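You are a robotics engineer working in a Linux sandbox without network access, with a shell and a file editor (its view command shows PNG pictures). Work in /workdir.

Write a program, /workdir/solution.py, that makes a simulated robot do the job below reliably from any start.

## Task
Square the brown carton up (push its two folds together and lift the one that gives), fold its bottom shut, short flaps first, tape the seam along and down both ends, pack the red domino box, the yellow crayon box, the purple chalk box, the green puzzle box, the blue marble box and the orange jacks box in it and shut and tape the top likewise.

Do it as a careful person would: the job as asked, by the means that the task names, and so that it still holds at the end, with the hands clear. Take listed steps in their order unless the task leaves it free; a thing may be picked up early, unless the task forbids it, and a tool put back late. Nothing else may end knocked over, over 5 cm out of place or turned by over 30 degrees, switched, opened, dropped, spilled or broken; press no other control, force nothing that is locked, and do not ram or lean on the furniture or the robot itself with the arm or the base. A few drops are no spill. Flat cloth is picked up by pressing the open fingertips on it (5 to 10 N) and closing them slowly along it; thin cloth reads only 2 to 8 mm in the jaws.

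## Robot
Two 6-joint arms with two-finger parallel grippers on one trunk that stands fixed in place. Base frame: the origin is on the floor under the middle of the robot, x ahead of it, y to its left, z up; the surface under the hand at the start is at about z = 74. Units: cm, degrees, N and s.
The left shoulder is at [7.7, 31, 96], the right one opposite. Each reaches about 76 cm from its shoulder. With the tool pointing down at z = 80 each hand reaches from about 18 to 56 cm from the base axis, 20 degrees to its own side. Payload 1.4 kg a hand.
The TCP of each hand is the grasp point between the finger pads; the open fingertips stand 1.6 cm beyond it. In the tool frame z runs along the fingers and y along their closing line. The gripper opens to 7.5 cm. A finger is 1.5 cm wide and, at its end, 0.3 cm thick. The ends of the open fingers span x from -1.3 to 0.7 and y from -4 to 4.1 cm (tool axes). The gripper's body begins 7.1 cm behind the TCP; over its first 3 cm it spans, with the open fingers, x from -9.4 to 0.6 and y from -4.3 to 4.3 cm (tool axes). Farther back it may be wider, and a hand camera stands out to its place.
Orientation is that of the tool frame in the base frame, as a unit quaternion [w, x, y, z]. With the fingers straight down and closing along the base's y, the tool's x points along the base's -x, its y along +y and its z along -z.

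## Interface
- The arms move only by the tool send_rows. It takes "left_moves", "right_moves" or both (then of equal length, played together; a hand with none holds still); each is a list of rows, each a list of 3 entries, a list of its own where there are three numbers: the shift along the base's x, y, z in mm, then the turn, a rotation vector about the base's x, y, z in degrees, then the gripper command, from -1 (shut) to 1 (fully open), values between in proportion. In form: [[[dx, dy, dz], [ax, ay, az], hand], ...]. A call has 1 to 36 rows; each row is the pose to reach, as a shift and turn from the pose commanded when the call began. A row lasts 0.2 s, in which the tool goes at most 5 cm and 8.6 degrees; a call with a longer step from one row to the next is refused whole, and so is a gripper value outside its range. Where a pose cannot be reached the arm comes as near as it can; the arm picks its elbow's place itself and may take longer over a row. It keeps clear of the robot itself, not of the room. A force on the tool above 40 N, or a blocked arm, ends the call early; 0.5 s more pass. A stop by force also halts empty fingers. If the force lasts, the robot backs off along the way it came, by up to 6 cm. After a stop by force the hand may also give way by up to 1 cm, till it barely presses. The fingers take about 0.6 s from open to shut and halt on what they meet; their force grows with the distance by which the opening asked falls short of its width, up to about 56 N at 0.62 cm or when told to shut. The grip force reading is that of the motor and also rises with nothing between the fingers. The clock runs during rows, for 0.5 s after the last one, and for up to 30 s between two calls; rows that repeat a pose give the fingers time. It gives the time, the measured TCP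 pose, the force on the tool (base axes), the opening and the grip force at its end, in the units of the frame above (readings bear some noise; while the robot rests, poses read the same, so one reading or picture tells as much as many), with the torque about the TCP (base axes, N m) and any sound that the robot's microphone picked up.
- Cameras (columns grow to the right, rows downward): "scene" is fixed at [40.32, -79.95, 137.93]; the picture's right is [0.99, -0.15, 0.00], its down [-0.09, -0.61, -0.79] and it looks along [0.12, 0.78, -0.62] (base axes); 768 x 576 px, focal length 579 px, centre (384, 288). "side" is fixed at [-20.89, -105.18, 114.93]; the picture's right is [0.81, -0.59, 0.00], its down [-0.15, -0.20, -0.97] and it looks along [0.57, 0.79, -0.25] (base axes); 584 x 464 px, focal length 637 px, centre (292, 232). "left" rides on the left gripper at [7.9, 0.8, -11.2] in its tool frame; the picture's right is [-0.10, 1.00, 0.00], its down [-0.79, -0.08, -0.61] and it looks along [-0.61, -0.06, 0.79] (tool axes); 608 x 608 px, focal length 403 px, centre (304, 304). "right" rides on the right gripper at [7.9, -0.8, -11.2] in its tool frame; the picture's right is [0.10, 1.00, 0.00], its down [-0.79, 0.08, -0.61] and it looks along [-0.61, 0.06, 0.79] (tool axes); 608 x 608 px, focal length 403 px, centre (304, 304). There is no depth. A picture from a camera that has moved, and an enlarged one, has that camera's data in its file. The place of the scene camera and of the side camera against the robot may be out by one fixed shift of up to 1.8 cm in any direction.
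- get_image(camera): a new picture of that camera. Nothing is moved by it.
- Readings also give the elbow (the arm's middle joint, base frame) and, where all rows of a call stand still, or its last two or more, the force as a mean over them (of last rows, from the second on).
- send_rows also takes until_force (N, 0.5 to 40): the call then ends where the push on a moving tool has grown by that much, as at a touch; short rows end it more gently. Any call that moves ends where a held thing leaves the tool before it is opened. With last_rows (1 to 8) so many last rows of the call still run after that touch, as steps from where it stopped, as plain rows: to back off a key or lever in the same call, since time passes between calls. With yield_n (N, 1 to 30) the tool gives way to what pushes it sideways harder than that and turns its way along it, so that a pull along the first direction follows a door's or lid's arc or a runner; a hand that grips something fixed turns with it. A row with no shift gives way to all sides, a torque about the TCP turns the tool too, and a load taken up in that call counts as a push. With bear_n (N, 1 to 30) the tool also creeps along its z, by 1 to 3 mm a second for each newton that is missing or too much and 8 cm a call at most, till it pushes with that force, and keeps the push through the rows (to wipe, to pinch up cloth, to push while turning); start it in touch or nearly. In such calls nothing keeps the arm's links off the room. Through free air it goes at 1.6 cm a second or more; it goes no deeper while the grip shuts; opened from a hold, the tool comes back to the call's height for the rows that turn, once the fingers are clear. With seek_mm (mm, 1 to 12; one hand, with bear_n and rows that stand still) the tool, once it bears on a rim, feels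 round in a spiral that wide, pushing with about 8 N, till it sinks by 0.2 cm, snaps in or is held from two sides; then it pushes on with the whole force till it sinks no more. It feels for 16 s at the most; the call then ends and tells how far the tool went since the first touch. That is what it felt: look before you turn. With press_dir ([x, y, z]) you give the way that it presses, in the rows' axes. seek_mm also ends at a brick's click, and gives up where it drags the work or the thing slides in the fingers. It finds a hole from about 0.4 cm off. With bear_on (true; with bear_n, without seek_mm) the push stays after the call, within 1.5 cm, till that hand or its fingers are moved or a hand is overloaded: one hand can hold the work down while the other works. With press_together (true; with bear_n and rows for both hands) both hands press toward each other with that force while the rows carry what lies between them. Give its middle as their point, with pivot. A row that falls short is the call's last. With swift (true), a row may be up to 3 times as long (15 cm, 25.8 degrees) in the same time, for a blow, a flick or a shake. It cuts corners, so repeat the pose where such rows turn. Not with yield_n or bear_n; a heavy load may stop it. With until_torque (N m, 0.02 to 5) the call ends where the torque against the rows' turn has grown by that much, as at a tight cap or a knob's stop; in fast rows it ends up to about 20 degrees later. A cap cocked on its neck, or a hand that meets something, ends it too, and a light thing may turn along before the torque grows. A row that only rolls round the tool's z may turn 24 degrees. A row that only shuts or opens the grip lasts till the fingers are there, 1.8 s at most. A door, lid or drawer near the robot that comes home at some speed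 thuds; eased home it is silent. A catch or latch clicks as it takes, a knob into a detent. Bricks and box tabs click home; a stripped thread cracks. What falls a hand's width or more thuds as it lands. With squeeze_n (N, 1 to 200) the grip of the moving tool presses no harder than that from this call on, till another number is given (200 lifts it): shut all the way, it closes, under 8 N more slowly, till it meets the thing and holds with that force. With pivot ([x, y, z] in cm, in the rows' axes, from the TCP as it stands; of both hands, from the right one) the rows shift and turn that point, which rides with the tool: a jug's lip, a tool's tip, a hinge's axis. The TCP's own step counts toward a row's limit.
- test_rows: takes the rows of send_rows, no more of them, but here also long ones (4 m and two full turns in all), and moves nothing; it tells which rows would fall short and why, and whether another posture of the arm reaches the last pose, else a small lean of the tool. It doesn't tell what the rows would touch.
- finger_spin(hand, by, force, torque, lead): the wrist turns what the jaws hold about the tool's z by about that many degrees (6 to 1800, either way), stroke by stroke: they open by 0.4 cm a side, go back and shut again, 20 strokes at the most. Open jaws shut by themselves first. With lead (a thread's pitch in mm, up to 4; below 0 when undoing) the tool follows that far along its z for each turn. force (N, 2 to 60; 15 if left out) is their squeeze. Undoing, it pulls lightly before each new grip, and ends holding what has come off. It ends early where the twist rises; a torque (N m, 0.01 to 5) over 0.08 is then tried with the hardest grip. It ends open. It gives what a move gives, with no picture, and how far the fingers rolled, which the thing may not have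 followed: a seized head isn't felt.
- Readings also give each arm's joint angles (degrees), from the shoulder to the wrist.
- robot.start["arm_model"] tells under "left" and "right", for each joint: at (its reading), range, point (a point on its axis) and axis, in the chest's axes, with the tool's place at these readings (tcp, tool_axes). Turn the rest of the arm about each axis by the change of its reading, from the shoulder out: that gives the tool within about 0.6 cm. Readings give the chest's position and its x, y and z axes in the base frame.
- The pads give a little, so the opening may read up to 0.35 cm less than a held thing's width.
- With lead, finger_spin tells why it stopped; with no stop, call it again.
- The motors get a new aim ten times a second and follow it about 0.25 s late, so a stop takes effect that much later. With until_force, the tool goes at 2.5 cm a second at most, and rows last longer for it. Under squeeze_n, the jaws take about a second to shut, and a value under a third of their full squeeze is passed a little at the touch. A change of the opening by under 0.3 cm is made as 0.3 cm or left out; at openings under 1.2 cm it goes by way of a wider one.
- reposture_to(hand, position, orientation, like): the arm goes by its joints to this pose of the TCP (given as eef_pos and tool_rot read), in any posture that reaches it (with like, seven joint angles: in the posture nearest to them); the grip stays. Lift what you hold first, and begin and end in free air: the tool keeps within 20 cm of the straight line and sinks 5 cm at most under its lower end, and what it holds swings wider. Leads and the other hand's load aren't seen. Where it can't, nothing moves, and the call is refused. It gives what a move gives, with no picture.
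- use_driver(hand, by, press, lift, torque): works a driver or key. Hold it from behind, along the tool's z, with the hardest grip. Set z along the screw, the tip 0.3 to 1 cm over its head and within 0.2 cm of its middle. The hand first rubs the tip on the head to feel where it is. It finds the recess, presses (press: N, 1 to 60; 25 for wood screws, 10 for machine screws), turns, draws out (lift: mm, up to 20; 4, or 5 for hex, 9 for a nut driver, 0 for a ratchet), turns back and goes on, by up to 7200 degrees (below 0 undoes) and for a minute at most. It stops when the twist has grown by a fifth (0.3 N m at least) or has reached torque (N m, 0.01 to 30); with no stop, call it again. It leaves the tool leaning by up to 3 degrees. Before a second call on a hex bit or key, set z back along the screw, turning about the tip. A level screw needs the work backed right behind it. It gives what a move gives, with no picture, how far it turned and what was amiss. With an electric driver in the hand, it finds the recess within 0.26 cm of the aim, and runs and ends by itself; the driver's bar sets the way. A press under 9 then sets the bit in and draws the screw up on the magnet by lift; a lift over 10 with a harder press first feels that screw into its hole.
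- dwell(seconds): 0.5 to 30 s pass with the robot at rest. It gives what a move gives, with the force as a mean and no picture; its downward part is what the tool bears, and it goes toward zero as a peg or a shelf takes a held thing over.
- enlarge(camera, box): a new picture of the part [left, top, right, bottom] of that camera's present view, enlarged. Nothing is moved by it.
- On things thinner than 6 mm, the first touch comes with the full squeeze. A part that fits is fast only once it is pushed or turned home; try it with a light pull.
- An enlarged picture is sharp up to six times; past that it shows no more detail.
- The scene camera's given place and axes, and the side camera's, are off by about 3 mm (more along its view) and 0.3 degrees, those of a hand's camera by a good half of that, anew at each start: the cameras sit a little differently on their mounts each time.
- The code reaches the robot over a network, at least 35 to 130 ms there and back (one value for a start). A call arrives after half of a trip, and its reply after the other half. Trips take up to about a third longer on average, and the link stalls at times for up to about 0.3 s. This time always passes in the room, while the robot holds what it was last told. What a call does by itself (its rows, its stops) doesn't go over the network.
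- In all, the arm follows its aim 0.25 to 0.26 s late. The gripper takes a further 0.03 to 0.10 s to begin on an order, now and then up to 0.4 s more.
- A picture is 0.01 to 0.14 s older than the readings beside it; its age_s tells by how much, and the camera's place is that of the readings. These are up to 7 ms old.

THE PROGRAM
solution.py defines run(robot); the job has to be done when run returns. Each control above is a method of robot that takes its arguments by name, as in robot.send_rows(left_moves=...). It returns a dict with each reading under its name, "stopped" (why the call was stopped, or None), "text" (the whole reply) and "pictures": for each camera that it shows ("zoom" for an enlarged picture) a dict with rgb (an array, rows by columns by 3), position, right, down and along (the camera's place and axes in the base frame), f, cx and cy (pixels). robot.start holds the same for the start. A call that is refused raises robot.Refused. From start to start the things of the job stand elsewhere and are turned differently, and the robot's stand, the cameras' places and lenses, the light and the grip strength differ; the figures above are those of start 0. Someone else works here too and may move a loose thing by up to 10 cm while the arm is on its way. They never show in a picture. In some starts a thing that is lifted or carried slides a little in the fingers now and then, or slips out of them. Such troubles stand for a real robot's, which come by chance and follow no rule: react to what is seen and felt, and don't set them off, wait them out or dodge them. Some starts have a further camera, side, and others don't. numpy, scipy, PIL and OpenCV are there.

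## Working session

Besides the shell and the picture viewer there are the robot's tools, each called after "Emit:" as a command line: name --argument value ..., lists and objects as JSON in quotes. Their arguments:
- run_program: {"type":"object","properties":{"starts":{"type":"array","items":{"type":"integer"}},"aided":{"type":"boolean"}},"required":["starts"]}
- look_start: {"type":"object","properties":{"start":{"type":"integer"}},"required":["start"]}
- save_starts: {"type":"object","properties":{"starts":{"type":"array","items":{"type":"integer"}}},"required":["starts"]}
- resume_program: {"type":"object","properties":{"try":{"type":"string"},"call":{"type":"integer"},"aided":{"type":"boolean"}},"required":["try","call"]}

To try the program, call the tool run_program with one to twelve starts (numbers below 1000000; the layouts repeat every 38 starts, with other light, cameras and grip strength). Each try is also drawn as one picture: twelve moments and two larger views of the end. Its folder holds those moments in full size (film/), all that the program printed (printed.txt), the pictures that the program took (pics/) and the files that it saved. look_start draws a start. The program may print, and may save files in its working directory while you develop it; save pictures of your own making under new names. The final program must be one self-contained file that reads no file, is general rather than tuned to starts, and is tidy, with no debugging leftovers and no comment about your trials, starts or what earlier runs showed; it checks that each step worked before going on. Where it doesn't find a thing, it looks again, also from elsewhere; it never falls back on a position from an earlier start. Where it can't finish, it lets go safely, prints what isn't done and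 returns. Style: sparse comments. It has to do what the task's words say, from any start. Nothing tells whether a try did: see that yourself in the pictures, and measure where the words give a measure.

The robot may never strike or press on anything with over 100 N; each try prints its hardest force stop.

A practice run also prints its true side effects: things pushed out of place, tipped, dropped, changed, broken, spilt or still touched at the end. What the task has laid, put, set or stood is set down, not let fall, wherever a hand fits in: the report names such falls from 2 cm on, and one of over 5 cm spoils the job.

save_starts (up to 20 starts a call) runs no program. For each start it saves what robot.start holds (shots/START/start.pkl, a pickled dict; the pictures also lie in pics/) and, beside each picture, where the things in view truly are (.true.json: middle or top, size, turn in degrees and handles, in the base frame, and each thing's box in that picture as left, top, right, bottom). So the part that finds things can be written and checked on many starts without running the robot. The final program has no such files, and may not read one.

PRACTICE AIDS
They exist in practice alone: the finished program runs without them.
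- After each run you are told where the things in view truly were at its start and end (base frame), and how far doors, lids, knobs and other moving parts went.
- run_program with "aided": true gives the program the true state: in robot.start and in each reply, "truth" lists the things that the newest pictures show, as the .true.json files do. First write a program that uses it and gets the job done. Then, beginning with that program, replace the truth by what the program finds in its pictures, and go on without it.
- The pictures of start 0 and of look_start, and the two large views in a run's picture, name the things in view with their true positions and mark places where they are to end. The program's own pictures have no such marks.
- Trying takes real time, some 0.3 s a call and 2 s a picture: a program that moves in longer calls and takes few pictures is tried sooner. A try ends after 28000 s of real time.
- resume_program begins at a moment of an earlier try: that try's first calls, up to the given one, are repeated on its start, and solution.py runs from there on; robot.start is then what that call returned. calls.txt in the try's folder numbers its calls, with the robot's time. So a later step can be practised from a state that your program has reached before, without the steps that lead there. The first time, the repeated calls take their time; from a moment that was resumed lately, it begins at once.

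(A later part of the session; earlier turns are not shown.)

Emit:
run_program --starts '[0,1,2,3,4,5,6,7,8,9]' --aided true

```text
start 0: the program ran to its end; ended at 1202 s after 758 calls; force stops 0; side effects: none; picture: runs/096_start0/film.png
truly, at the start (base frame, cm): brown carton middle [49.4, -17.4, 74.2], turned -98.0 degrees; red domino box middle [37.5, 9.6, 75.7], turned -49.0 degrees; brown carton inside top [45.4, -16.8, 81.8], turned -98.0 degrees; yellow crayon box middle [51.6, 4.5, 75.1], turned -126.0 degrees; purple chalk box middle [56.7, 30.0, 75.3], turned 27.0 degrees; green puzzle box middle [37.5, 21.0, 75.8], turned -34.0 degrees; blue marble box middle [53.7, 18.2, 75.8], turned -5.0 degrees; orange jacks box middle [64.0, 5.9, 75.5], turned -16.0 degrees; brown carton left bottom flap middle [41.9, -12.7, 74.8], turned to 0.0 degrees (shut 90.0, open 0.0); brown carton front bottom flap middle [41.1, -16.2, 74.2], turned to 0.0 degrees (shut 90.0, open 0.0); brown carton left wall middle [49.9, -13.9, 74.8], turned to 2.0 degrees (shut 90.0, open 0.0); brown carton back bottom flap middle [38.9, -31.0, 75.1], turned to 0.0 degrees (shut 90.0, open 0.0); brown carton right bottom flap middle [38.8, -34.5, 74.4], turned to -0.0 degrees (shut 90.0, open 0.0); brown carton back wall middle [47.2, -32.2, 75.1], turned to 178.0 degrees (shut 90.0, open 0.0); brown carton left top flap middle [57.8, -15.0, 74.8], turned to 0.0 degrees (shut 90.0, open 0.0); pink gift tray middle [50.0, 62.8, 76.5], turned -90.0 degrees
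truly, at the end (base frame, cm): brown carton middle [47.3, -9.6, 86.1], turned 135.0 degrees; red domino box middle [37.5, 9.6, 75.7], turned -49.0 degrees; brown carton inside top [41.9, -15.0, 90.1], turned 135.0 degrees; yellow crayon box middle [42.9, 31.5, 75.1], turned 123.0 degrees; purple chalk box middle [56.7, 30.0, 75.3], turned 27.0 degrees; green puzzle box middle [37.5, 21.0, 75.8], turned -34.0 degrees; brown carton front bottom flap middle [44.6, -12.3, 90.7], turned to 90.2 degrees (shut 90.0, open 0.0); brown carton right bottom flap middle [36.4, -9.7, 90.3], turned to 89.9 degrees (shut 90.0, open 0.0); brown carton left wall middle [49.6, -22.8, 86.1], turned to 88.1 degrees (shut 90.0, open 0.0); brown carton right wall middle [33.8, -6.9, 86.1], turned to 88.1 degrees (shut 90.0, open 0.0); brown carton left bottom flap middle [47.0, -20.0, 90.3], turned to 89.9 degrees (shut 90.0, open 0.0); brown carton front top flap middle [47.3, -9.6, 77.8], turned to 1.1 degrees (shut 90.0, open 0.0); brown carton back bottom flap middle [38.8, -17.4, 90.7], turned to 90.0 degrees (shut 90.0, open 0.0); brown carton left top flap middle [49.6, -22.8, 78.1], turned to -0.1 degrees (shut 90.0, open 0.0); brown carton right top flap middle [33.8, -6.9, 78.1], turned to 0.1 degrees (shut 90.0, open 0.0); brown carton back wall middle [36.1, -20.1, 86.1], turned to 91.9 degrees (shut 90.0, open 0.0)
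truly, parts that move: brown carton left bottom flap turns from 90 (shut) to 0 (open) degrees: 0 at the start, 0 to 132.2 on the way, 89.9 at the end; brown carton front bottom flap turns from 90 (shut) to 0 (open) degrees: 0 at the start, -1.3 to 90.3 on the way, 90.2 at the end; brown carton left wall turns from 90 (shut) to 0 (open) degrees: 2 at the start, 2 to 135 on the way, 88.1 at the end; brown carton back bottom flap turns from 90 (shut) to 0 (open) degrees: 0 at the start, -1.8 to 90.3 on the way, 90 at the end; brown carton right bottom flap turns from 90 (shut) to 0 (open) degrees: -0 at the start, -0 to 123.6 on the way, 89.9 at the end; brown carton back wall turns from 90 (shut) to 0 (open) degrees: 178 at the start, 56.2 to 178 on the way, 91.9 at the end; brown carton left top flap turns from 90 (shut) to 0 (open) degrees: 0 at the start, -0.1 to 0 on the way, -0.1 at the end; brown carton right wall turns from 90 (shut) to 0 (open) degrees: 2 at the start, 2 to 135 on the way, 88.1 at the end

start 1: the program ran to its end; ended at 1094 s after 679 calls; force stops 0; side effects: post carton front top is still touched; picture: runs/096_start1/film.png
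truly, at the start (base frame, cm): brown carton middle [47.9, -14.0, 74.2], turned -74.0 degrees; red domino box middle [34.4, 3.5, 75.7], turned -158.0 degrees; brown carton inside top [44.1, -15.1, 81.8], turned -74.0 degrees; yellow crayon box middle [45.2, 7.4, 75.1], turned 91.0 degrees; purple chalk box middle [55.9, 6.6, 75.3], turned 82.0 degrees; green puzzle box middle [64.9, 20.5, 75.8], turned 129.0 degrees; blue marble box middle [43.5, 23.9, 75.8], turned 42.0 degrees; orange jacks box middle [68.6, 4.9, 75.5], turned 124.0 degrees; brown carton left bottom flap middle [39.3, -12.8, 74.8], turned to 0.0 degrees (shut 90.0, open 0.0); brown carton front bottom flap middle [39.8, -16.3, 74.2], turned to 0.0 degrees (shut 90.0, open 0.0); brown carton back bottom flap middle [43.9, -30.7, 75.1], turned to 0.0 degrees (shut 90.0, open 0.0); brown carton left wall middle [47.0, -10.7, 74.8], turned to 2.0 degrees (shut 90.0, open 0.0); brown carton right bottom flap middle [45.2, -34.0, 74.4], turned to -0.0 degrees (shut 90.0, open 0.0); brown carton back wall middle [52.0, -28.5, 75.1], turned to 178.0 degrees (shut 90.0, open 0.0); brown carton left top flap middle [54.6, -8.5, 74.8], turned to 0.0 degrees (shut 90.0, open 0.0); brown carton right wall middle [52.9, -31.9, 74.4], turned to 2.0 degrees (shut 90.0, open 0.0)
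truly, at the end (base frame, cm): brown carton middle [20.2, -15.3, 77.2], turned 104.0 degrees; brown carton inside top [28.3, -13.4, 74.7], turned 104.0 degrees; yellow crayon box middle [33.6, 11.6, 75.1], turned 91.0 degrees; purple chalk box middle [45.4, 11.3, 75.3], turned 21.0 degrees; green puzzle box middle [64.9, 20.5, 75.8], turned 129.0 degrees; blue marble box middle [43.5, 23.9, 75.8], turned 42.0 degrees; orange jacks box middle [68.6, 4.9, 75.5], turned 124.0 degrees; brown carton left top flap middle [28.7, -24.1, 87.0], turned to 0.4 degrees (shut 90.0, open 0.0); brown carton back top flap middle [32.8, -11.3, 88.2], turned to 4.7 degrees (shut 90.0, open 0.0); brown carton front top flap middle [18.9, -15.2, 85.4], turned to 5.8 degrees (shut 90.0, open 0.0); brown carton left wall middle [30.3, -24.1, 79.2], turned to 89.2 degrees (shut 90.0, open 0.0); brown carton back wall middle [34.7, -11.2, 80.1], turned to 90.8 degrees (shut 90.0, open 0.0); brown carton right top flap middle [23.1, -2.5, 85.9], turned to -0.4 degrees (shut 90.0, open 0.0); brown carton left bottom flap middle [30.1, -20.4, 74.9], turned to 89.7 degrees (shut 90.0, open 0.0); brown carton right wall middle [24.7, -2.5, 78.1], turned to 89.2 degrees (shut 90.0, open 0.0); brown carton back bottom flap middle [32.0, -12.2, 74.9], turned to 90.0 degrees (shut 90.0, open 0.0)
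truly, parts that move: brown carton left bottom flap turns from 90 (shut) to 0 (open) degrees: 0 at the start, 0 to 121.6 on the way, 89.7 at the end; brown carton front bottom flap turns from 90 (shut) to 0 (open) degrees: 0 at the start, -1.4 to 90.3 on the way, 90 at the end; brown carton back bottom flap turns from 90 (shut) to 0 (open) degrees: 0 at the start, -1.2 to 90.3 on the way, 90 at the end; brown carton left wall turns from 90 (shut) to 0 (open) degrees: 2 at the start, 2 to 134.5 on the way, 89.2 at the end; brown carton right bottom flap turns from 90 (shut) to 0 (open) degrees: -0 at the start, -0 to 124.2 on the way, 89.9 at the end; brown carton back wall turns from 90 (shut) to 0 (open) degrees: 178 at the start, 45.5 to 178 on the way, 90.8 at the end; brown carton left top flap turns from 90 (shut) to 0 (open) degrees: 0 at the start, 0 to 0.4 on the way, 0.4 at the end; brown carton right wall turns from 90 (shut) to 0 (open) degrees: 2 at the start, 2 to 134.5 on the way, 89.2 at the end

start 2: the program ran to its end; ended at 1307 s after 797 calls; force stops 0; side effects: none; picture: runs/096_start2/film.png
truly, at the start (base frame, cm): brown carton middle [41.1, -21.8, 74.2], turned -95.0 degrees; red domino box middle [41.6, -0.5, 75.7], turned 95.0 degrees; brown carton inside top [37.2, -21.5, 81.8], turned -95.0 degrees; yellow crayon box middle [52.9, 3.2, 75.1], turned 50.0 degrees; purple chalk box middle [67.1, 3.2, 75.3], turned -80.0 degrees; green puzzle box middle [61.6, 22.6, 75.8], turned 129.0 degrees; blue marble box middle [41.0, 19.8, 75.8], turned -176.0 degrees; orange jacks box middle [72.7, 14.0, 75.5], turned -168.0 degrees; brown carton left bottom flap middle [33.4, -17.6, 74.8], turned to 0.0 degrees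 (shut 90.0, open 0.0); brown carton front bottom flap middle [32.8, -21.1, 74.2], turned to 0.0 degrees (shut 90.0, open 0.0); brown carton left wall middle [41.4, -18.3, 74.8], turned to 2.0 degrees (shut 90.0, open 0.0); brown carton back bottom flap middle [31.5, -36.0, 75.1], turned to 0.0 degrees (shut 90.0, open 0.0); brown carton back wall middle [39.8, -36.8, 75.1], turned to 178.0 degrees (shut 90.0, open 0.0); brown carton left top flap middle [49.4, -19.0, 74.8], turned to 0.0 degrees (shut 90.0, open 0.0); brown carton front top flap middle [49.5, -22.5, 74.2], turned to 0.0 degrees (shut 90.0, open 0.0); brown carton right bottom flap middle [31.6, -39.6, 74.4], turned to -0.0 degrees (shut 90.0, open 0.0)
truly, at the end (base frame, cm): brown carton middle [47.8, -13.2, 86.1], turned 115.0 degrees; red domino box middle [48.2, 28.5, 75.7], turned 161.0 degrees; brown carton inside top [40.8, -16.4, 90.1], turned 115.0 degrees; yellow crayon box middle [50.6, 10.8, 75.1], turned 19.0 degrees; purple chalk box middle [67.1, 3.2, 75.3], turned -80.0 degrees; green puzzle box middle [61.6, 22.6, 75.8], turned 129.0 degrees; blue marble box middle [41.0, 19.8, 75.8], turned -176.0 degrees; orange jacks box middle [72.7, 14.0, 75.5], turned -168.0 degrees; brown carton left bottom flap middle [43.9, -22.8, 90.3], turned to 89.8 degrees (shut 90.0, open 0.0); brown carton left wall middle [45.4, -26.3, 86.1], turned to 87.5 degrees (shut 90.0, open 0.0); brown carton right wall middle [36.0, -6.0, 86.1], turned to 87.5 degrees (shut 90.0, open 0.0); brown carton right bottom flap middle [37.5, -9.5, 90.3], turned to 89.8 degrees (shut 90.0, open 0.0); brown carton front bottom flap middle [44.3, -14.8, 90.7], turned to 90.1 degrees (shut 90.0, open 0.0); brown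 carton back bottom flap middle [37.1, -17.5, 90.7], turned to 90.1 degrees (shut 90.0, open 0.0); brown carton left top flap middle [45.4, -26.3, 78.1], turned to 0.0 degrees (shut 90.0, open 0.0); brown carton right top flap middle [36.0, -6.0, 78.1], turned to -0.0 degrees (shut 90.0, open 0.0)
truly, parts that move: brown carton left bottom flap turns from 90 (shut) to 0 (open) degrees: 0 at the start, 0 to 124.8 on the way, 89.8 at the end; brown carton front bottom flap turns from 90 (shut) to 0 (open) degrees: 0 at the start, -1.5 to 90.3 on the way, 90.1 at the end; brown carton left wall turns from 90 (shut) to 0 (open) degrees: 2 at the start, 2 to 135 on the way, 87.5 at the end; brown carton back bottom flap turns from 90 (shut) to 0 (open) degrees: 0 at the start, -1.5 to 90.3 on the way, 90.1 at the end; brown carton back wall turns from 90 (shut) to 0 (open) degrees: 178 at the start, 58.4 to 178 on the way, 92.5 at the end; brown carton left top flap turns from 90 (shut) to 0 (open) degrees: 0 at the start, 0 to 0 on the way, 0 at the end; brown carton front top flap turns from 90 (shut) to 0 (open) degrees: 0 at the start, 0 to 5.3 on the way, 4.8 at the end; brown carton right bottom flap turns from 90 (shut) to 0 (open) degrees: -0 at the start, -0 to 121.4 on the way, 89.8 at the end

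start 3: the program ran to its end; ended at 2191 s after 1375 calls; force stops 1, the hardest at 40 N; side effects: none; picture: runs/096_start3/film.png
truly, at the start (base frame, cm): brown carton middle [38.5, -9.5, 74.2], turned -90.0 degrees; red domino box middle [23.6, 7.3, 75.7], turned 71.0 degrees; brown carton inside top [34.5, -9.5, 81.8], turned -90.0 degrees; yellow crayon box middle [57.1, 17.6, 75.1], turned 79.0 degrees; purple chalk box middle [36.5, 6.6, 75.3], turned 33.0 degrees; green puzzle box middle [40.7, 22.1, 75.8], turned 7.0 degrees; blue marble box middle [44.9, 32.4, 75.8], turned 15.0 degrees; orange jacks box middle [54.2, 28.5, 75.5], turned 30.0 degrees; brown carton left bottom flap middle [30.5, -6.0, 74.8], turned to 0.0 degrees (shut 90.0, open 0.0); brown carton front bottom flap middle [30.1, -9.5, 74.2], turned to 0.0 degrees (shut 90.0, open 0.0); brown carton left wall middle [38.5, -6.0, 74.8], turned to 2.0 degrees (shut 90.0, open 0.0); brown carton back bottom flap middle [30.1, -24.5, 75.1], turned to 0.0 degrees (shut 90.0, open 0.0); brown carton left top flap middle [46.5, -6.0, 74.8], turned to 0.0 degrees (shut 90.0, open 0.0); brown carton front top flap middle [46.9, -9.5, 74.2], turned to 0.0 degrees (shut 90.0, open 0.0); brown carton back wall middle [38.5, -24.5, 75.1], turned to 178.0 degrees (shut 90.0, open 0.0); brown carton right bottom flap middle [30.5, -28.0, 74.4], turned to -0.0 degrees (shut 90.0, open 0.0)
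truly, at the end (base frame, cm): brown carton middle [35.4, -13.3, 78.7], turned 90.0 degrees; red domino box middle [46.6, -8.5, 76.4], turned 88.0 degrees; yellow crayon box middle [39.6, -8.5, 75.8], turned 89.0 degrees; blue marble box middle [39.1, -13.0, 78.9], turned -88.0 degrees; orange jacks box middle [45.7, -12.8, 79.7], turned -90.0 degrees; brown carton right top flap middle [43.1, -5.7, 83.6], turned to 79.4 degrees (shut 90.0, open 0.0); brown carton back top flap middle [50.0, -13.1, 87.0], turned to 11.6 degrees (shut 90.0, open 0.0); brown carton right wall middle [43.1, -2.0, 78.7], turned to 89.3 degrees (shut 90.0, open 0.0); brown carton left top flap middle [43.0, -20.7, 84.0], turned to 73.4 degrees (shut 90.0, open 0.0); brown carton back wall middle [50.7, -13.1, 78.7], turned to 90.7 degrees (shut 90.0, open 0.0); brown carton right bottom flap middle [43.1, -5.8, 74.5], turned to 89.7 degrees (shut 90.0, open 0.0); brown carton front top flap middle [35.3, -13.3, 87.1], turned to -1.4 degrees (shut 90.0, open 0.0); brown carton back bottom flap middle [46.9, -13.1, 74.2], turned to 90.0 degrees (shut 90.0, open 0.0); brown carton front bottom flap middle [39.2, -13.3, 74.2], turned to 90.0 degrees (shut 90.0, open 0.0); brown carton left wall middle [43.0, -24.4, 78.7], turned to 89.3 degrees (shut 90.0, open 0.0); leaflet middle [74.4, -19.0, 87.3], turned -90.0 degrees
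truly, parts that move: brown carton left bottom flap turns from 90 (shut) to 0 (open) degrees: 0 at the start, 0 to 125.3 on the way, 89.7 at the end; brown carton front bottom flap turns from 90 (shut) to 0 (open) degrees: 0 at the start, -1.4 to 90.3 on the way, 90 at the end; brown carton left wall turns from 90 (shut) to 0 (open) degrees: 2 at the start, 2 to 135 on the way, 89.3 at the end; brown carton back bottom flap turns from 90 (shut) to 0 (open) degrees: 0 at the start, -0.8 to 90.3 on the way, 90 at the end; brown carton left top flap turns from 90 (shut) to 0 (open) degrees: 0 at the start, 0 to 125.2 on the way, 73.4 at the end; brown carton front top flap turns from 90 (shut) to 0 (open) degrees: 0 at the start, -11.6 to 5.3 on the way, -1.4 at the end; brown carton back wall turns from 90 (shut) to 0 (open) degrees: 178 at the start, 51.6 to 178 on the way, 90.7 at the end; brown carton right bottom flap turns from 90 (shut) to 0 (open) degrees: -0 at the start, -0 to 121.1 on the way, 89.7 at the end

start 4: the program ran to its end; ended at 2842 s after 1685 calls; force stops 0; side effects: post carton is still touched; post carton back is still touched; picture: runs/096_start4/film.png
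truly, at the start (base frame, cm): brown carton middle [45.7, -23.6, 74.2], turned -68.0 degrees; red domino box middle [50.9, -1.4, 75.7], turned 10.0 degrees; brown carton inside top [42.0, -25.0, 81.8], turned -68.0 degrees; yellow crayon box middle [57.6, 18.8, 75.1], turned -171.0 degrees; purple chalk box middle [33.6, -0.4, 75.3], turned 127.0 degrees; green puzzle box middle [45.2, 10.8, 75.8], turned 75.0 degrees; blue marble box middle [34.8, 20.5, 75.8], turned 56.0 degrees; orange jacks box middle [66.2, 1.5, 75.5], turned 79.0 degrees; brown carton left bottom flap middle [37.0, -23.3, 74.8], turned to 0.0 degrees (shut 90.0, open 0.0); brown carton front bottom flap middle [37.9, -26.7, 74.2], turned to 0.0 degrees (shut 90.0, open 0.0); brown carton left wall middle [44.4, -20.3, 74.8], turned to 2.0 degrees (shut 90.0, open 0.0); pink gift tray middle [45.0, 57.8, 76.5], turned -90.0 degrees; brown carton back bottom flap middle [43.5, -40.6, 75.1], turned to 0.0 degrees (shut 90.0, open 0.0); brown carton back wall middle [51.3, -37.5, 75.1], turned to 178.0 degrees (shut 90.0, open 0.0); brown carton left top flap middle [51.8, -17.3, 74.8], turned to 0.0 degrees (shut 90.0, open 0.0); brown carton front top flap middle [53.5, -20.5, 74.2], turned to 0.0 degrees (shut 90.0, open 0.0)
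truly, at the end (base frame, cm): brown carton middle [47.0, -20.6, 78.7], turned -159.0 degrees; brown carton back wall middle [40.9, -6.5, 78.7], turned to 92.6 degrees (shut 90.0, open 0.0); brown carton front top flap middle [45.7, -17.0, 83.3], turned to 90.1 degrees (shut 90.0, open 0.0); brown carton back top flap middle [42.3, -10.0, 83.3], turned to 90.1 degrees (shut 90.0, open 0.0); brown carton back bottom flap middle [42.3, -10.0, 74.2], turned to 90.0 degrees (shut 90.0, open 0.0); brown carton front bottom flap middle [45.7, -17.0, 74.2], turned to 90.0 degrees (shut 90.0, open 0.0); brown carton left top flap middle [50.9, -11.0, 82.9], turned to 89.8 degrees (shut 90.0, open 0.0); brown carton right top flap middle [37.1, -16.0, 82.9], turned to 89.8 degrees (shut 90.0, open 0.0); brown carton right bottom flap middle [37.1, -16.0, 74.5], turned to 89.7 degrees (shut 90.0, open 0.0); brown carton left wall middle [54.4, -9.5, 78.7], turned to 87.4 degrees (shut 90.0, open 0.0); brown carton right wall middle [33.5, -17.5, 78.7], turned to 87.4 degrees (shut 90.0, open 0.0); leaflet middle [80.0, -27.7, 87.3], turned -88.0 degrees; red tape gun middle [50.9, -60.9, 76.9], turned 27.0 degrees
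truly, parts that move: brown carton left bottom flap turns from 90 (shut) to 0 (open) degrees: 0 at the start, 0 to 118.4 on the way, 89.7 at the end; brown carton front bottom flap turns from 90 (shut) to 0 (open) degrees: 0 at the start, -1.5 to 90.3 on the way, 90 at the end; brown carton left wall turns from 90 (shut) to 0 (open) degrees: 2 at the start, 2 to 135 on the way, 87.4 at the end; brown carton back bottom flap turns from 90 (shut) to 0 (open) degrees: 0 at the start, -2.4 to 90.3 on the way, 90 at the end; brown carton back wall turns from 90 (shut) to 0 (open) degrees: 178 at the start, 45 to 178 on the way, 92.6 at the end; brown carton left top flap turns from 90 (shut) to 0 (open) degrees: 0 at the start, 0 to 125.8 on the way, 89.8 at the end; brown carton front top flap turns from 90 (shut) to 0 (open) degrees: 0 at the start, -11.6 to 90.3 on the way, 90.1 at the end; brown carton right bottom flap turns from 90 (shut) to 0 (open) degrees: -0 at the start, -0 to 126.4 on the way, 89.7 at the end

start 5: the program did not end by itself; ended at 95 s after 57 calls; force stops 0; side effects: none; picture: runs/096_start5/film.png
truly, at the start (base frame, cm): brown carton middle [41.2, -17.2, 74.2], turned -67.0 degrees; red domino box middle [31.1, 5.1, 75.7], turned -51.0 degrees; brown carton inside top [37.6, -18.8, 81.8], turned -67.0 degrees; yellow crayon box middle [43.5, 5.3, 75.1], turned -160.0 degrees; purple chalk box middle [55.7, 5.8, 75.3], turned 83.0 degrees; green puzzle box middle [45.8, 17.6, 75.8], turned 27.0 degrees; blue marble box middle [38.2, 28.6, 75.8], turned 54.0 degrees; orange jacks box middle [65.9, 18.5, 75.5], turned 80.0 degrees; brown carton left bottom flap middle [32.5, -17.1, 74.8], turned to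 0.0 degrees (shut 90.0, open 0.0); brown carton left wall middle [39.9, -14.0, 74.8], turned to 2.0 degrees (shut 90.0, open 0.0); brown carton front bottom flap middle [33.5, -20.5, 74.2], turned to 0.0 degrees (shut 90.0, open 0.0); brown carton left top flap middle [47.2, -10.9, 74.8], turned to 0.0 degrees (shut 90.0, open 0.0); brown carton front top flap middle [49.0, -14.0, 74.2], turned to 0.0 degrees (shut 90.0, open 0.0); brown carton back bottom flap middle [39.3, -34.3, 75.1], turned to 0.0 degrees (shut 90.0, open 0.0); brown carton back wall middle [47.0, -31.1, 75.1], turned to 178.0 degrees (shut 90.0, open 0.0); brown carton right bottom flap middle [41.0, -37.4, 74.4], turned to -0.0 degrees (shut 90.0, open 0.0)
truly, at the end (base frame, cm): brown carton middle [41.2, -17.2, 74.2], turned -67.0 degrees; red domino box middle [31.1, 5.1, 75.7], turned -51.0 degrees; brown carton inside top [37.6, -18.8, 81.8], turned -67.0 degrees; yellow crayon box middle [43.5, 5.3, 75.1], turned -160.0 degrees; purple chalk box middle [55.7, 5.8, 75.3], turned 83.0 degrees; green puzzle box middle [45.8, 17.6, 75.8], turned 27.0 degrees; blue marble box middle [38.2, 28.6, 75.8], turned 54.0 degrees; orange jacks box middle [65.9, 18.5, 75.5], turned 80.0 degrees; brown carton left bottom flap middle [32.5, -17.1, 74.8], turned to 0.0 degrees (shut 90.0, open 0.0); brown carton front bottom flap middle [33.5, -20.5, 74.2], turned to 0.0 degrees (shut 90.0, open 0.0); brown carton left wall middle [39.9, -14.0, 74.8], turned to 2.0 degrees (shut 90.0, open 0.0); brown carton left top flap middle [47.2, -10.9, 74.8], turned to 0.0 degrees (shut 90.0, open 0.0); brown carton back bottom flap middle [39.3, -34.3, 75.1], turned to 0.0 degrees (shut 90.0, open 0.0);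 brown carton front top flap middle [49.0, -14.0, 74.2], turned to 0.0 degrees (shut 90.0, open 0.0); brown carton back wall middle [47.0, -31.1, 75.1], turned to 178.0 degrees (shut 90.0, open 0.0); brown carton right bottom flap middle [41.0, -37.4, 74.4], turned to -0.0 degrees (shut 90.0, open 0.0)
truly, parts that move: brown carton left bottom flap turns from 90 (shut) to 0 (open) degrees: 0 at the start, 0 to 0 on the way, 0 at the end; brown carton left wall turns from 90 (shut) to 0 (open) degrees: 2 at the start, 2 to 2 on the way, 2 at the end; brown carton front bottom flap turns from 90 (shut) to 0 (open) degrees: 0 at the start, 0 to 0 on the way, 0 at the end; brown carton left top flap turns from 90 (shut) to 0 (open) degrees: 0 at the start, 0 to 0 on the way, 0 at the end; brown carton front top flap turns from 90 (shut) to 0 (open) degrees: 0 at the start, 0 to 0 on the way, 0 at the end; brown carton back bottom flap turns from 90 (shut) to 0 (open) degrees: 0 at the start, 0 to 0 on the way, 0 at the end; brown carton back wall turns from 90 (shut) to 0 (open) degrees: 178 at the start, 178 to 178 on the way, 178 at the end; brown carton right bottom flap turns from 90 (shut) to 0 (open) degrees: -0 at the start, -0 to -0 on the way, -0 at the end

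start 6: the program ran to its end; ended at 990 s after 548 calls; force stops 0; side effects: none; picture: runs/096_start6/film.png
truly, at the start (base frame, cm): brown carton middle [57.4, -19.8, 74.2], turned -120.0 degrees; red domino box middle [60.0, 2.7, 75.7], turned 162.0 degrees; brown carton inside top [54.0, -17.8, 81.8], turned -120.0 degrees; yellow crayon box middle [40.3, -9.6, 75.1], turned 175.0 degrees; purple chalk box middle [44.5, 21.1, 75.3], turned -167.0 degrees; green puzzle box middle [54.4, 18.7, 75.8], turned -87.0 degrees; blue marble box middle [40.0, 3.6, 75.8], turned -19.0 degrees; orange jacks box middle [70.3, 3.9, 75.5], turned 5.0 degrees; brown carton back bottom flap middle [42.6, -28.5, 75.1], turned to 0.0 degrees (shut 90.0, open 0.0); brown carton right bottom flap middle [41.1, -31.8, 74.4], turned to -0.0 degrees (shut 90.0, open 0.0); brown carton back wall middle [49.8, -32.8, 75.1], turned to 178.0 degrees (shut 90.0, open 0.0); brown carton front bottom flap middle [50.2, -15.6, 74.2], turned to 0.0 degrees (shut 90.0, open 0.0); brown carton right wall middle [48.0, -35.8, 74.4], turned to 2.0 degrees (shut 90.0, open 0.0); brown carton left bottom flap middle [52.3, -12.8, 74.8], turned to 0.0 degrees (shut 90.0, open 0.0); brown carton left wall middle [59.2, -16.8, 74.8], turned to 2.0 degrees (shut 90.0, open 0.0); brown carton back top flap middle [57.0, -37.0, 75.1], turned to 0.0 degrees (shut 90.0, open 0.0)
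truly, at the end (base frame, cm): brown carton middle [38.5, -16.2, 86.1], turned -45.0 degrees; red domino box middle [63.0, 29.1, 75.7], turned 161.0 degrees; yellow crayon box middle [41.8, 28.4, 75.1], turned -160.0 degrees; purple chalk box middle [44.5, 21.1, 75.3], turned -167.0 degrees; green puzzle box middle [54.4, 18.7, 75.8], turned -87.0 degrees; blue marble box middle [42.3, 10.7, 75.8], turned 20.0 degrees; orange jacks box middle [70.3, 3.9, 75.5], turned 5.0 degrees; brown carton right bottom flap middle [53.1, -20.6, 94.1], turned to 4.5 degrees (shut 90.0, open 0.0); brown carton right wall middle [53.3, -20.8, 86.1], turned to 70.3 degrees (shut 90.0, open 0.0); brown carton left bottom flap middle [38.2, -6.2, 93.9], turned to 21.8 degrees (shut 90.0, open 0.0); brown carton left wall middle [37.6, -4.9, 86.1], turned to 70.3 degrees (shut 90.0, open 0.0); brown carton right top flap middle [53.3, -20.8, 78.2], turned to -0.1 degrees (shut 90.0, open 0.0); brown carton back bottom flap middle [52.4, -9.5, 94.5], turned to -1.4 degrees (shut 90.0, open 0.0); brown carton back wall middle [52.4, -9.5, 86.1], turned to 109.7 degrees (shut 90.0, open 0.0); brown carton left top flap middle [37.6, -4.9, 78.2], turned to -0.0 degrees (shut 90.0, open 0.0); brown carton front bottom flap middle [37.9, -16.8, 94.4], turned to -13.1 degrees (shut 90.0, open 0.0)
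truly, parts that move: brown carton back bottom flap turns from 90 (shut) to 0 (open) degrees: 0 at the start, -6.2 to 1.5 on the way, -1.4 at the end; brown carton right bottom flap turns from 90 (shut) to 0 (open) degrees: -0 at the start, -0 to 17.5 on the way, 4.5 at the end; brown carton back wall turns from 90 (shut) to 0 (open) degrees: 178 at the start, 57.4 to 178 on the way, 109.7 at the end; brown carton front bottom flap turns from 90 (shut) to 0 (open) degrees: 0 at the start, -31.4 to 0.6 on the way, -13.1 at the end; brown carton right wall turns from 90 (shut) to 0 (open) degrees: 2 at the start, 2 to 132.2 on the way, 70.3 at the end; brown carton left bottom flap turns from 90 (shut) to 0 (open) degrees: 0 at the start, 0 to 53 on the way, 21.8 at the end; brown carton left wall turns from 90 (shut) to 0 (open) degrees: 2 at the start, 2 to 132.2 on the way, 70.3 at the end; brown carton back top flap turns from 90 (shut) to 0 (open) degrees: 0 at the start, 0 to 0.7 on the way, 0.7 at the end

start 7: the program ran to its end; ended at 2799 s after 1664 calls; force stops 1, the hardest at 42 N; side effects: none; picture: runs/096_start7/film.png
truly, at the start (base frame, cm): red domino box middle [37.0, 0.8, 75.7], turned 1.0 degrees; brown carton inside top [54.3, -8.3, 81.8], turned -147.0 degrees; yellow crayon box middle [53.9, 12.4, 75.1], turned -168.0 degrees; purple chalk box middle [67.9, 22.2, 75.3], turned 113.0 degrees; green puzzle box middle [47.9, 23.6, 75.8], turned -121.0 degrees; blue marble box middle [39.6, 9.9, 75.8], turned 96.0 degrees; orange jacks box middle [57.4, 28.9, 75.5], turned 114.0 degrees; brown carton right bottom flap middle [36.7, -15.2, 74.4], turned to -0.0 degrees (shut 90.0, open 0.0); brown carton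 back bottom flap middle [39.4, -12.9, 75.1], turned to 0.0 degrees (shut 90.0, open 0.0); brown carton right wall middle [41.0, -21.8, 74.4], turned to 2.0 degrees (shut 90.0, open 0.0); brown carton back wall middle [44.0, -19.9, 75.1], turned to 178.0 degrees (shut 90.0, open 0.0); brown carton right top flap middle [45.5, -28.5, 74.4], turned to -0.0 degrees (shut 90.0, open 0.0); brown carton back top flap middle [48.6, -26.9, 75.1], turned to 0.0 degrees (shut 90.0, open 0.0); brown carton front bottom flap middle [51.9, -4.7, 74.2], turned to 0.0 degrees (shut 90.0, open 0.0); brown carton left bottom flap middle [55.0, -3.0, 74.8], turned to 0.0 degrees (shut 90.0, open 0.0); brown carton left wall middle [59.4, -9.7, 74.8], turned to 2.0 degrees (shut 90.0, open 0.0)
truly, at the end (base frame, cm): brown carton middle [50.5, -13.3, 78.7], turned -92.0 degrees; red domino box middle [38.4, -18.2, 76.4], turned -90.0 degrees; brown carton inside top [42.9, -13.1, 74.8], turned -92.0 degrees; yellow crayon box middle [45.3, -18.4, 75.8], turned 87.0 degrees; purple chalk box middle [46.3, -9.5, 76.0], turned -93.0 degrees; green puzzle box middle [39.3, -8.6, 76.5], turned -90.0 degrees; blue marble box middle [46.2, -14.4, 78.9], turned 91.0 degrees; orange jacks box middle [39.7, -14.7, 79.7], turned 90.0 degrees; brown carton right top flap middle [42.5, -20.8, 82.9], turned to 90.0 degrees (shut 90.0, open 0.0); brown carton right wall middle [42.5, -24.6, 78.7], turned to 87.5 degrees (shut 90.0, open 0.0); brown carton back top flap middle [39.0, -13.6, 83.3], turned to 90.1 degrees (shut 90.0, open 0.0); brown carton right bottom flap middle [42.5, -20.8, 74.5], turned to 89.7 degrees (shut 90.0, open 0.0); brown carton back wall middle [35.2, -13.5, 78.7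], turned to 92.5 degrees (shut 90.0, open 0.0); brown carton front top flap middle [46.7, -13.2, 83.3], turned to 90.3 degrees (shut 90.0, open 0.0); red tape gun middle [57.7, -58.9, 76.9], turned -7.0 degrees; brown carton back bottom flap middle [39.0, -13.6, 74.2], turned to 90.0 degrees (shut 90.0, open 0.0)
truly, parts that move: brown carton right bottom flap turns from 90 (shut) to 0 (open) degrees: -0 at the start, -0 to 125.9 on the way, 89.7 at the end; brown carton back bottom flap turns from 90 (shut) to 0 (open) degrees: 0 at the start, -2.3 to 90.3 on the way, 90 at the end; brown carton right wall turns from 90 (shut) to 0 (open) degrees: 2 at the start, 2 to 134.2 on the way, 87.5 at the end; brown carton back wall turns from 90 (shut) to 0 (open) degrees: 178 at the start, 56.1 to 178 on the way, 92.5 at the end; brown carton right top flap turns from 90 (shut) to 0 (open) degrees: -0 at the start, -1.3 to 102.7 on the way, 90 at the end; brown carton back top flap turns from 90 (shut) to 0 (open) degrees: 0 at the start, -12.3 to 90.3 on the way, 90.1 at the end; brown carton front bottom flap turns from 90 (shut) to 0 (open) degrees: 0 at the start, -1.3 to 90.3 on the way, 90 at the end; brown carton left bottom flap turns from 90 (shut) to 0 (open) degrees: 0 at the start, 0 to 123.9 on the way, 89.7 at the end

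start 8: the program ran to its end; ended at 2875 s after 1771 calls; force stops 0; side effects: none; picture: runs/096_start8/film.png
truly, at the start (base frame, cm): brown carton middle [43.2, -19.4, 74.2], turned -92.0 degrees; red domino box middle [41.5, 15.8, 75.7], turned -13.0 degrees; brown carton inside top [39.2, -19.3, 81.8], turned -92.0 degrees; yellow crayon box middle [42.1, 4.5, 75.1], turned 111.0 degrees; purple chalk box middle [69.0, 16.5, 75.3], turned -173.0 degrees; green puzzle box middle [57.2, 28.9, 75.8], turned 40.0 degrees; blue marble box middle [37.2, 27.4, 75.8], turned -57.0 degrees; orange jacks box middle [59.5, 2.6, 75.5], turned -144.0 degrees; brown carton left bottom flap middle [35.3, -15.7, 74.8], turned to 0.0 degrees (shut 90.0, open 0.0); brown carton front bottom flap middle [34.8, -19.1, 74.2], turned to 0.0 degrees (shut 90.0, open 0.0); brown carton left wall middle [43.3, -15.9, 74.8], turned to 2.0 degrees (shut 90.0, open 0.0); brown carton back bottom flap middle [34.3, -34.1, 75.1], turned to 0.0 degrees (shut 90.0, open 0.0); brown carton back wall middle [42.7, -34.4, 75.1], turned to 178.0 degrees (shut 90.0, open 0.0); brown carton left top flap middle [51.3, -16.2, 74.8], turned to 0.0 degrees (shut 90.0, open 0.0); brown carton front top flap middle [51.6, -19.7, 74.2], turned to 0.0 degrees (shut 90.0, open 0.0); brown carton right bottom flap middle [34.6, -37.7, 74.4], turned to -0.0 degrees (shut 90.0, open 0.0)
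truly, at the end (base frame, cm): brown carton middle [50.4, -13.0, 78.7], turned -93.0 degrees; red domino box middle [38.9, -17.5, 76.4], turned -93.0 degrees; brown carton inside top [42.8, -12.7, 74.8], turned -93.0 degrees; yellow crayon box middle [45.8, -17.8, 75.8], turned 87.0 degrees; purple chalk box middle [46.2, -8.6, 76.1], turned -89.0 degrees; green puzzle box middle [39.1, -8.5, 76.5], turned 88.0 degrees; blue marble box middle [47.0, -14.0, 78.9], turned 87.0 degrees; orange jacks box middle [40.2, -12.8, 79.7], turned 86.0 degrees; brown carton left top flap middle [43.3, -5.6, 82.9], turned to 90.0 degrees (shut 90.0, open 0.0); brown carton back top flap middle [38.9, -13.1, 83.3], turned to 90.0 degrees (shut 90.0, open 0.0); brown carton left wall middle [43.3, -1.8, 78.7], turned to 87.5 degrees (shut 90.0, open 0.0); brown carton back wall middle [35.1, -12.9, 78.7], turned to 92.5 degrees (shut 90.0, open 0.0); brown carton front top flap middle [46.6, -12.8, 83.3], turned to 90.3 degrees (shut 90.0, open 0.0); brown carton left bottom flap middle [43.3, -5.6, 74.5], turned to 89.7 degrees (shut 90.0, open 0.0); brown carton right top flap middle [42.3, -20.3, 82.9], turned to 90.0 degrees (shut 90.0, open 0.0); brown carton back bottom flap middle [38.9, -13.1, 74.2], turned to 90.0 degrees (shut 90.0, open 0.0)
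truly, parts that move: brown carton left bottom flap turns from 90 (shut) to 0 (open) degrees: 0 at the start, 0 to 121.8 on the way, 89.7 at the end; brown carton front bottom flap turns from 90 (shut) to 0 (open) degrees: 0 at the start, -1.4 to 90.3 on the way, 90 at the end; brown carton left wall turns from 90 (shut) to 0 (open) degrees: 2 at the start, 2 to 135 on the way, 87.5 at the end; brown carton back bottom flap turns from 90 (shut) to 0 (open) degrees: 0 at the start, -1.1 to 90.3 on the way, 90 at the end; brown carton back wall turns from 90 (shut) to 0 (open) degrees: 178 at the start, 55.2 to 178 on the way, 92.5 at the end; brown carton left top flap turns from 90 (shut) to 0 (open) degrees: 0 at the start, 0 to 125.8 on the way, 90 at the end; brown carton front top flap turns from 90 (shut) to 0 (open) degrees: 0 at the start, -10.5 to 90.3 on the way, 90.3 at the end; brown carton right bottom flap turns from 90 (shut) to 0 (open) degrees: -0 at the start, -0 to 127.7 on the way, 89.7 at the end

start 9: the program ran to its end; ended at 2392 s after 1607 calls; force stops 0; side effects: none; picture: runs/096_start9/film.png
truly, at the start (base frame, cm): brown carton middle [48.2, -12.2, 74.2], turned -53.0 degrees; red domino box middle [52.5, 27.1, 75.7], turned 47.0 degrees; brown carton inside top [45.0, -14.6, 81.8], turned -53.0 degrees; yellow crayon box middle [38.6, 11.5, 75.1], turned -11.0 degrees; purple chalk box middle [58.5, 10.4, 75.3], turned -74.0 degrees; green puzzle box middle [68.8, 21.4, 75.8], turned 58.0 degrees; blue marble box middle [46.6, 37.4, 75.8], turned -7.0 degrees; orange jacks box middle [69.0, 33.3, 75.5], turned 161.0 degrees; brown carton left bottom flap middle [39.7, -14.2, 74.8], turned to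 0.0 degrees (shut 90.0, open 0.0); brown carton left wall middle [46.1, -9.4, 74.8], turned to 2.0 degrees (shut 90.0, open 0.0); brown carton front bottom flap middle [41.5, -17.3, 74.2], turned to 0.0 degrees (shut 90.0, open 0.0); brown carton left top flap middle [52.4, -4.6, 74.8], turned to 0.0 degrees (shut 90.0, open 0.0); brown carton front top flap middle [54.9, -7.1, 74.2], turned to 0.0 degrees (shut 90.0, open 0.0); brown carton back bottom flap middle [50.6, -29.2, 75.1], turned to 0.0 degrees (shut 90.0, open 0.0); brown carton back wall middle [57.3, -24.1, 75.1], turned to 178.0 degrees (shut 90.0, open 0.0); brown carton right bottom flap middle [53.0, -31.8, 74.4], turned to -0.0 degrees (shut 90.0, open 0.0)
truly, at the end (base frame, cm): brown carton middle [50.3, -13.3, 78.7], turned -94.0 degrees; red domino box middle [38.8, -17.6, 76.4], turned -94.0 degrees; brown carton inside top [42.6, -12.8, 74.8], turned -94.0 degrees; yellow crayon box middle [45.7, -17.6, 75.8], turned -94.0 degrees; purple chalk box middle [46.3, -8.7, 76.0], turned -95.0 degrees; green puzzle box middle [39.2, -7.9, 76.5], turned 87.0 degrees; blue marble box middle [46.5, -13.8, 78.9], turned 87.0 degrees; orange jacks box middle [40.1, -13.2, 79.7], turned -94.0 degrees; brown carton left top flap middle [43.2, -5.7, 82.9], turned to 90.0 degrees (shut 90.0, open 0.0); brown carton back top flap middle [38.7, -13.2, 83.3], turned to 90.0 degrees (shut 90.0, open 0.0); brown carton left wall middle [43.3, -1.9, 78.7], turned to 87.5 degrees (shut 90.0, open 0.0); brown carton back wall middle [34.9, -12.9, 78.7], turned to 92.5 degrees (shut 90.0, open 0.0); brown carton front top flap middle [46.4, -13.0, 83.3], turned to 90.3 degrees (shut 90.0, open 0.0); brown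 carton left bottom flap middle [43.2, -5.7, 74.5], turned to 89.7 degrees (shut 90.0, open 0.0); brown carton right top flap middle [42.0, -20.4, 82.9], turned to 90.0 degrees (shut 90.0, open 0.0); brown carton back bottom flap middle [38.7, -13.2, 74.2], turned to 90.0 degrees (shut 90.0, open 0.0)
truly, parts that move: brown carton left bottom flap turns from 90 (shut) to 0 (open) degrees: 0 at the start, 0 to 123.1 on the way, 89.7 at the end; brown carton left wall turns from 90 (shut) to 0 (open) degrees: 2 at the start, 2 to 135 on the way, 87.5 at the end; brown carton front bottom flap turns from 90 (shut) to 0 (open) degrees: 0 at the start, -0.8 to 90.4 on the way, 90 at the end; brown carton left top flap turns from 90 (shut) to 0 (open) degrees: 0 at the start, -0.2 to 125.8 on the way, 90 at the end; brown carton front top flap turns from 90 (shut) to 0 (open) degrees: 0 at the start, -12 to 90.4 on the way, 90.3 at the end; brown carton back bottom flap turns from 90 (shut) to 0 (open) degrees: 0 at the start, -0.8 to 90.3 on the way, 90 at the end; brown carton back wall turns from 90 (shut) to 0 (open) degrees: 178 at the start, 56.8 to 178 on the way, 92.5 at the end; brown carton right bottom flap turns from 90 (shut) to 0 (open) degrees: -0 at the start, -0 to 127.6 on the way, 89.7 at the end
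```

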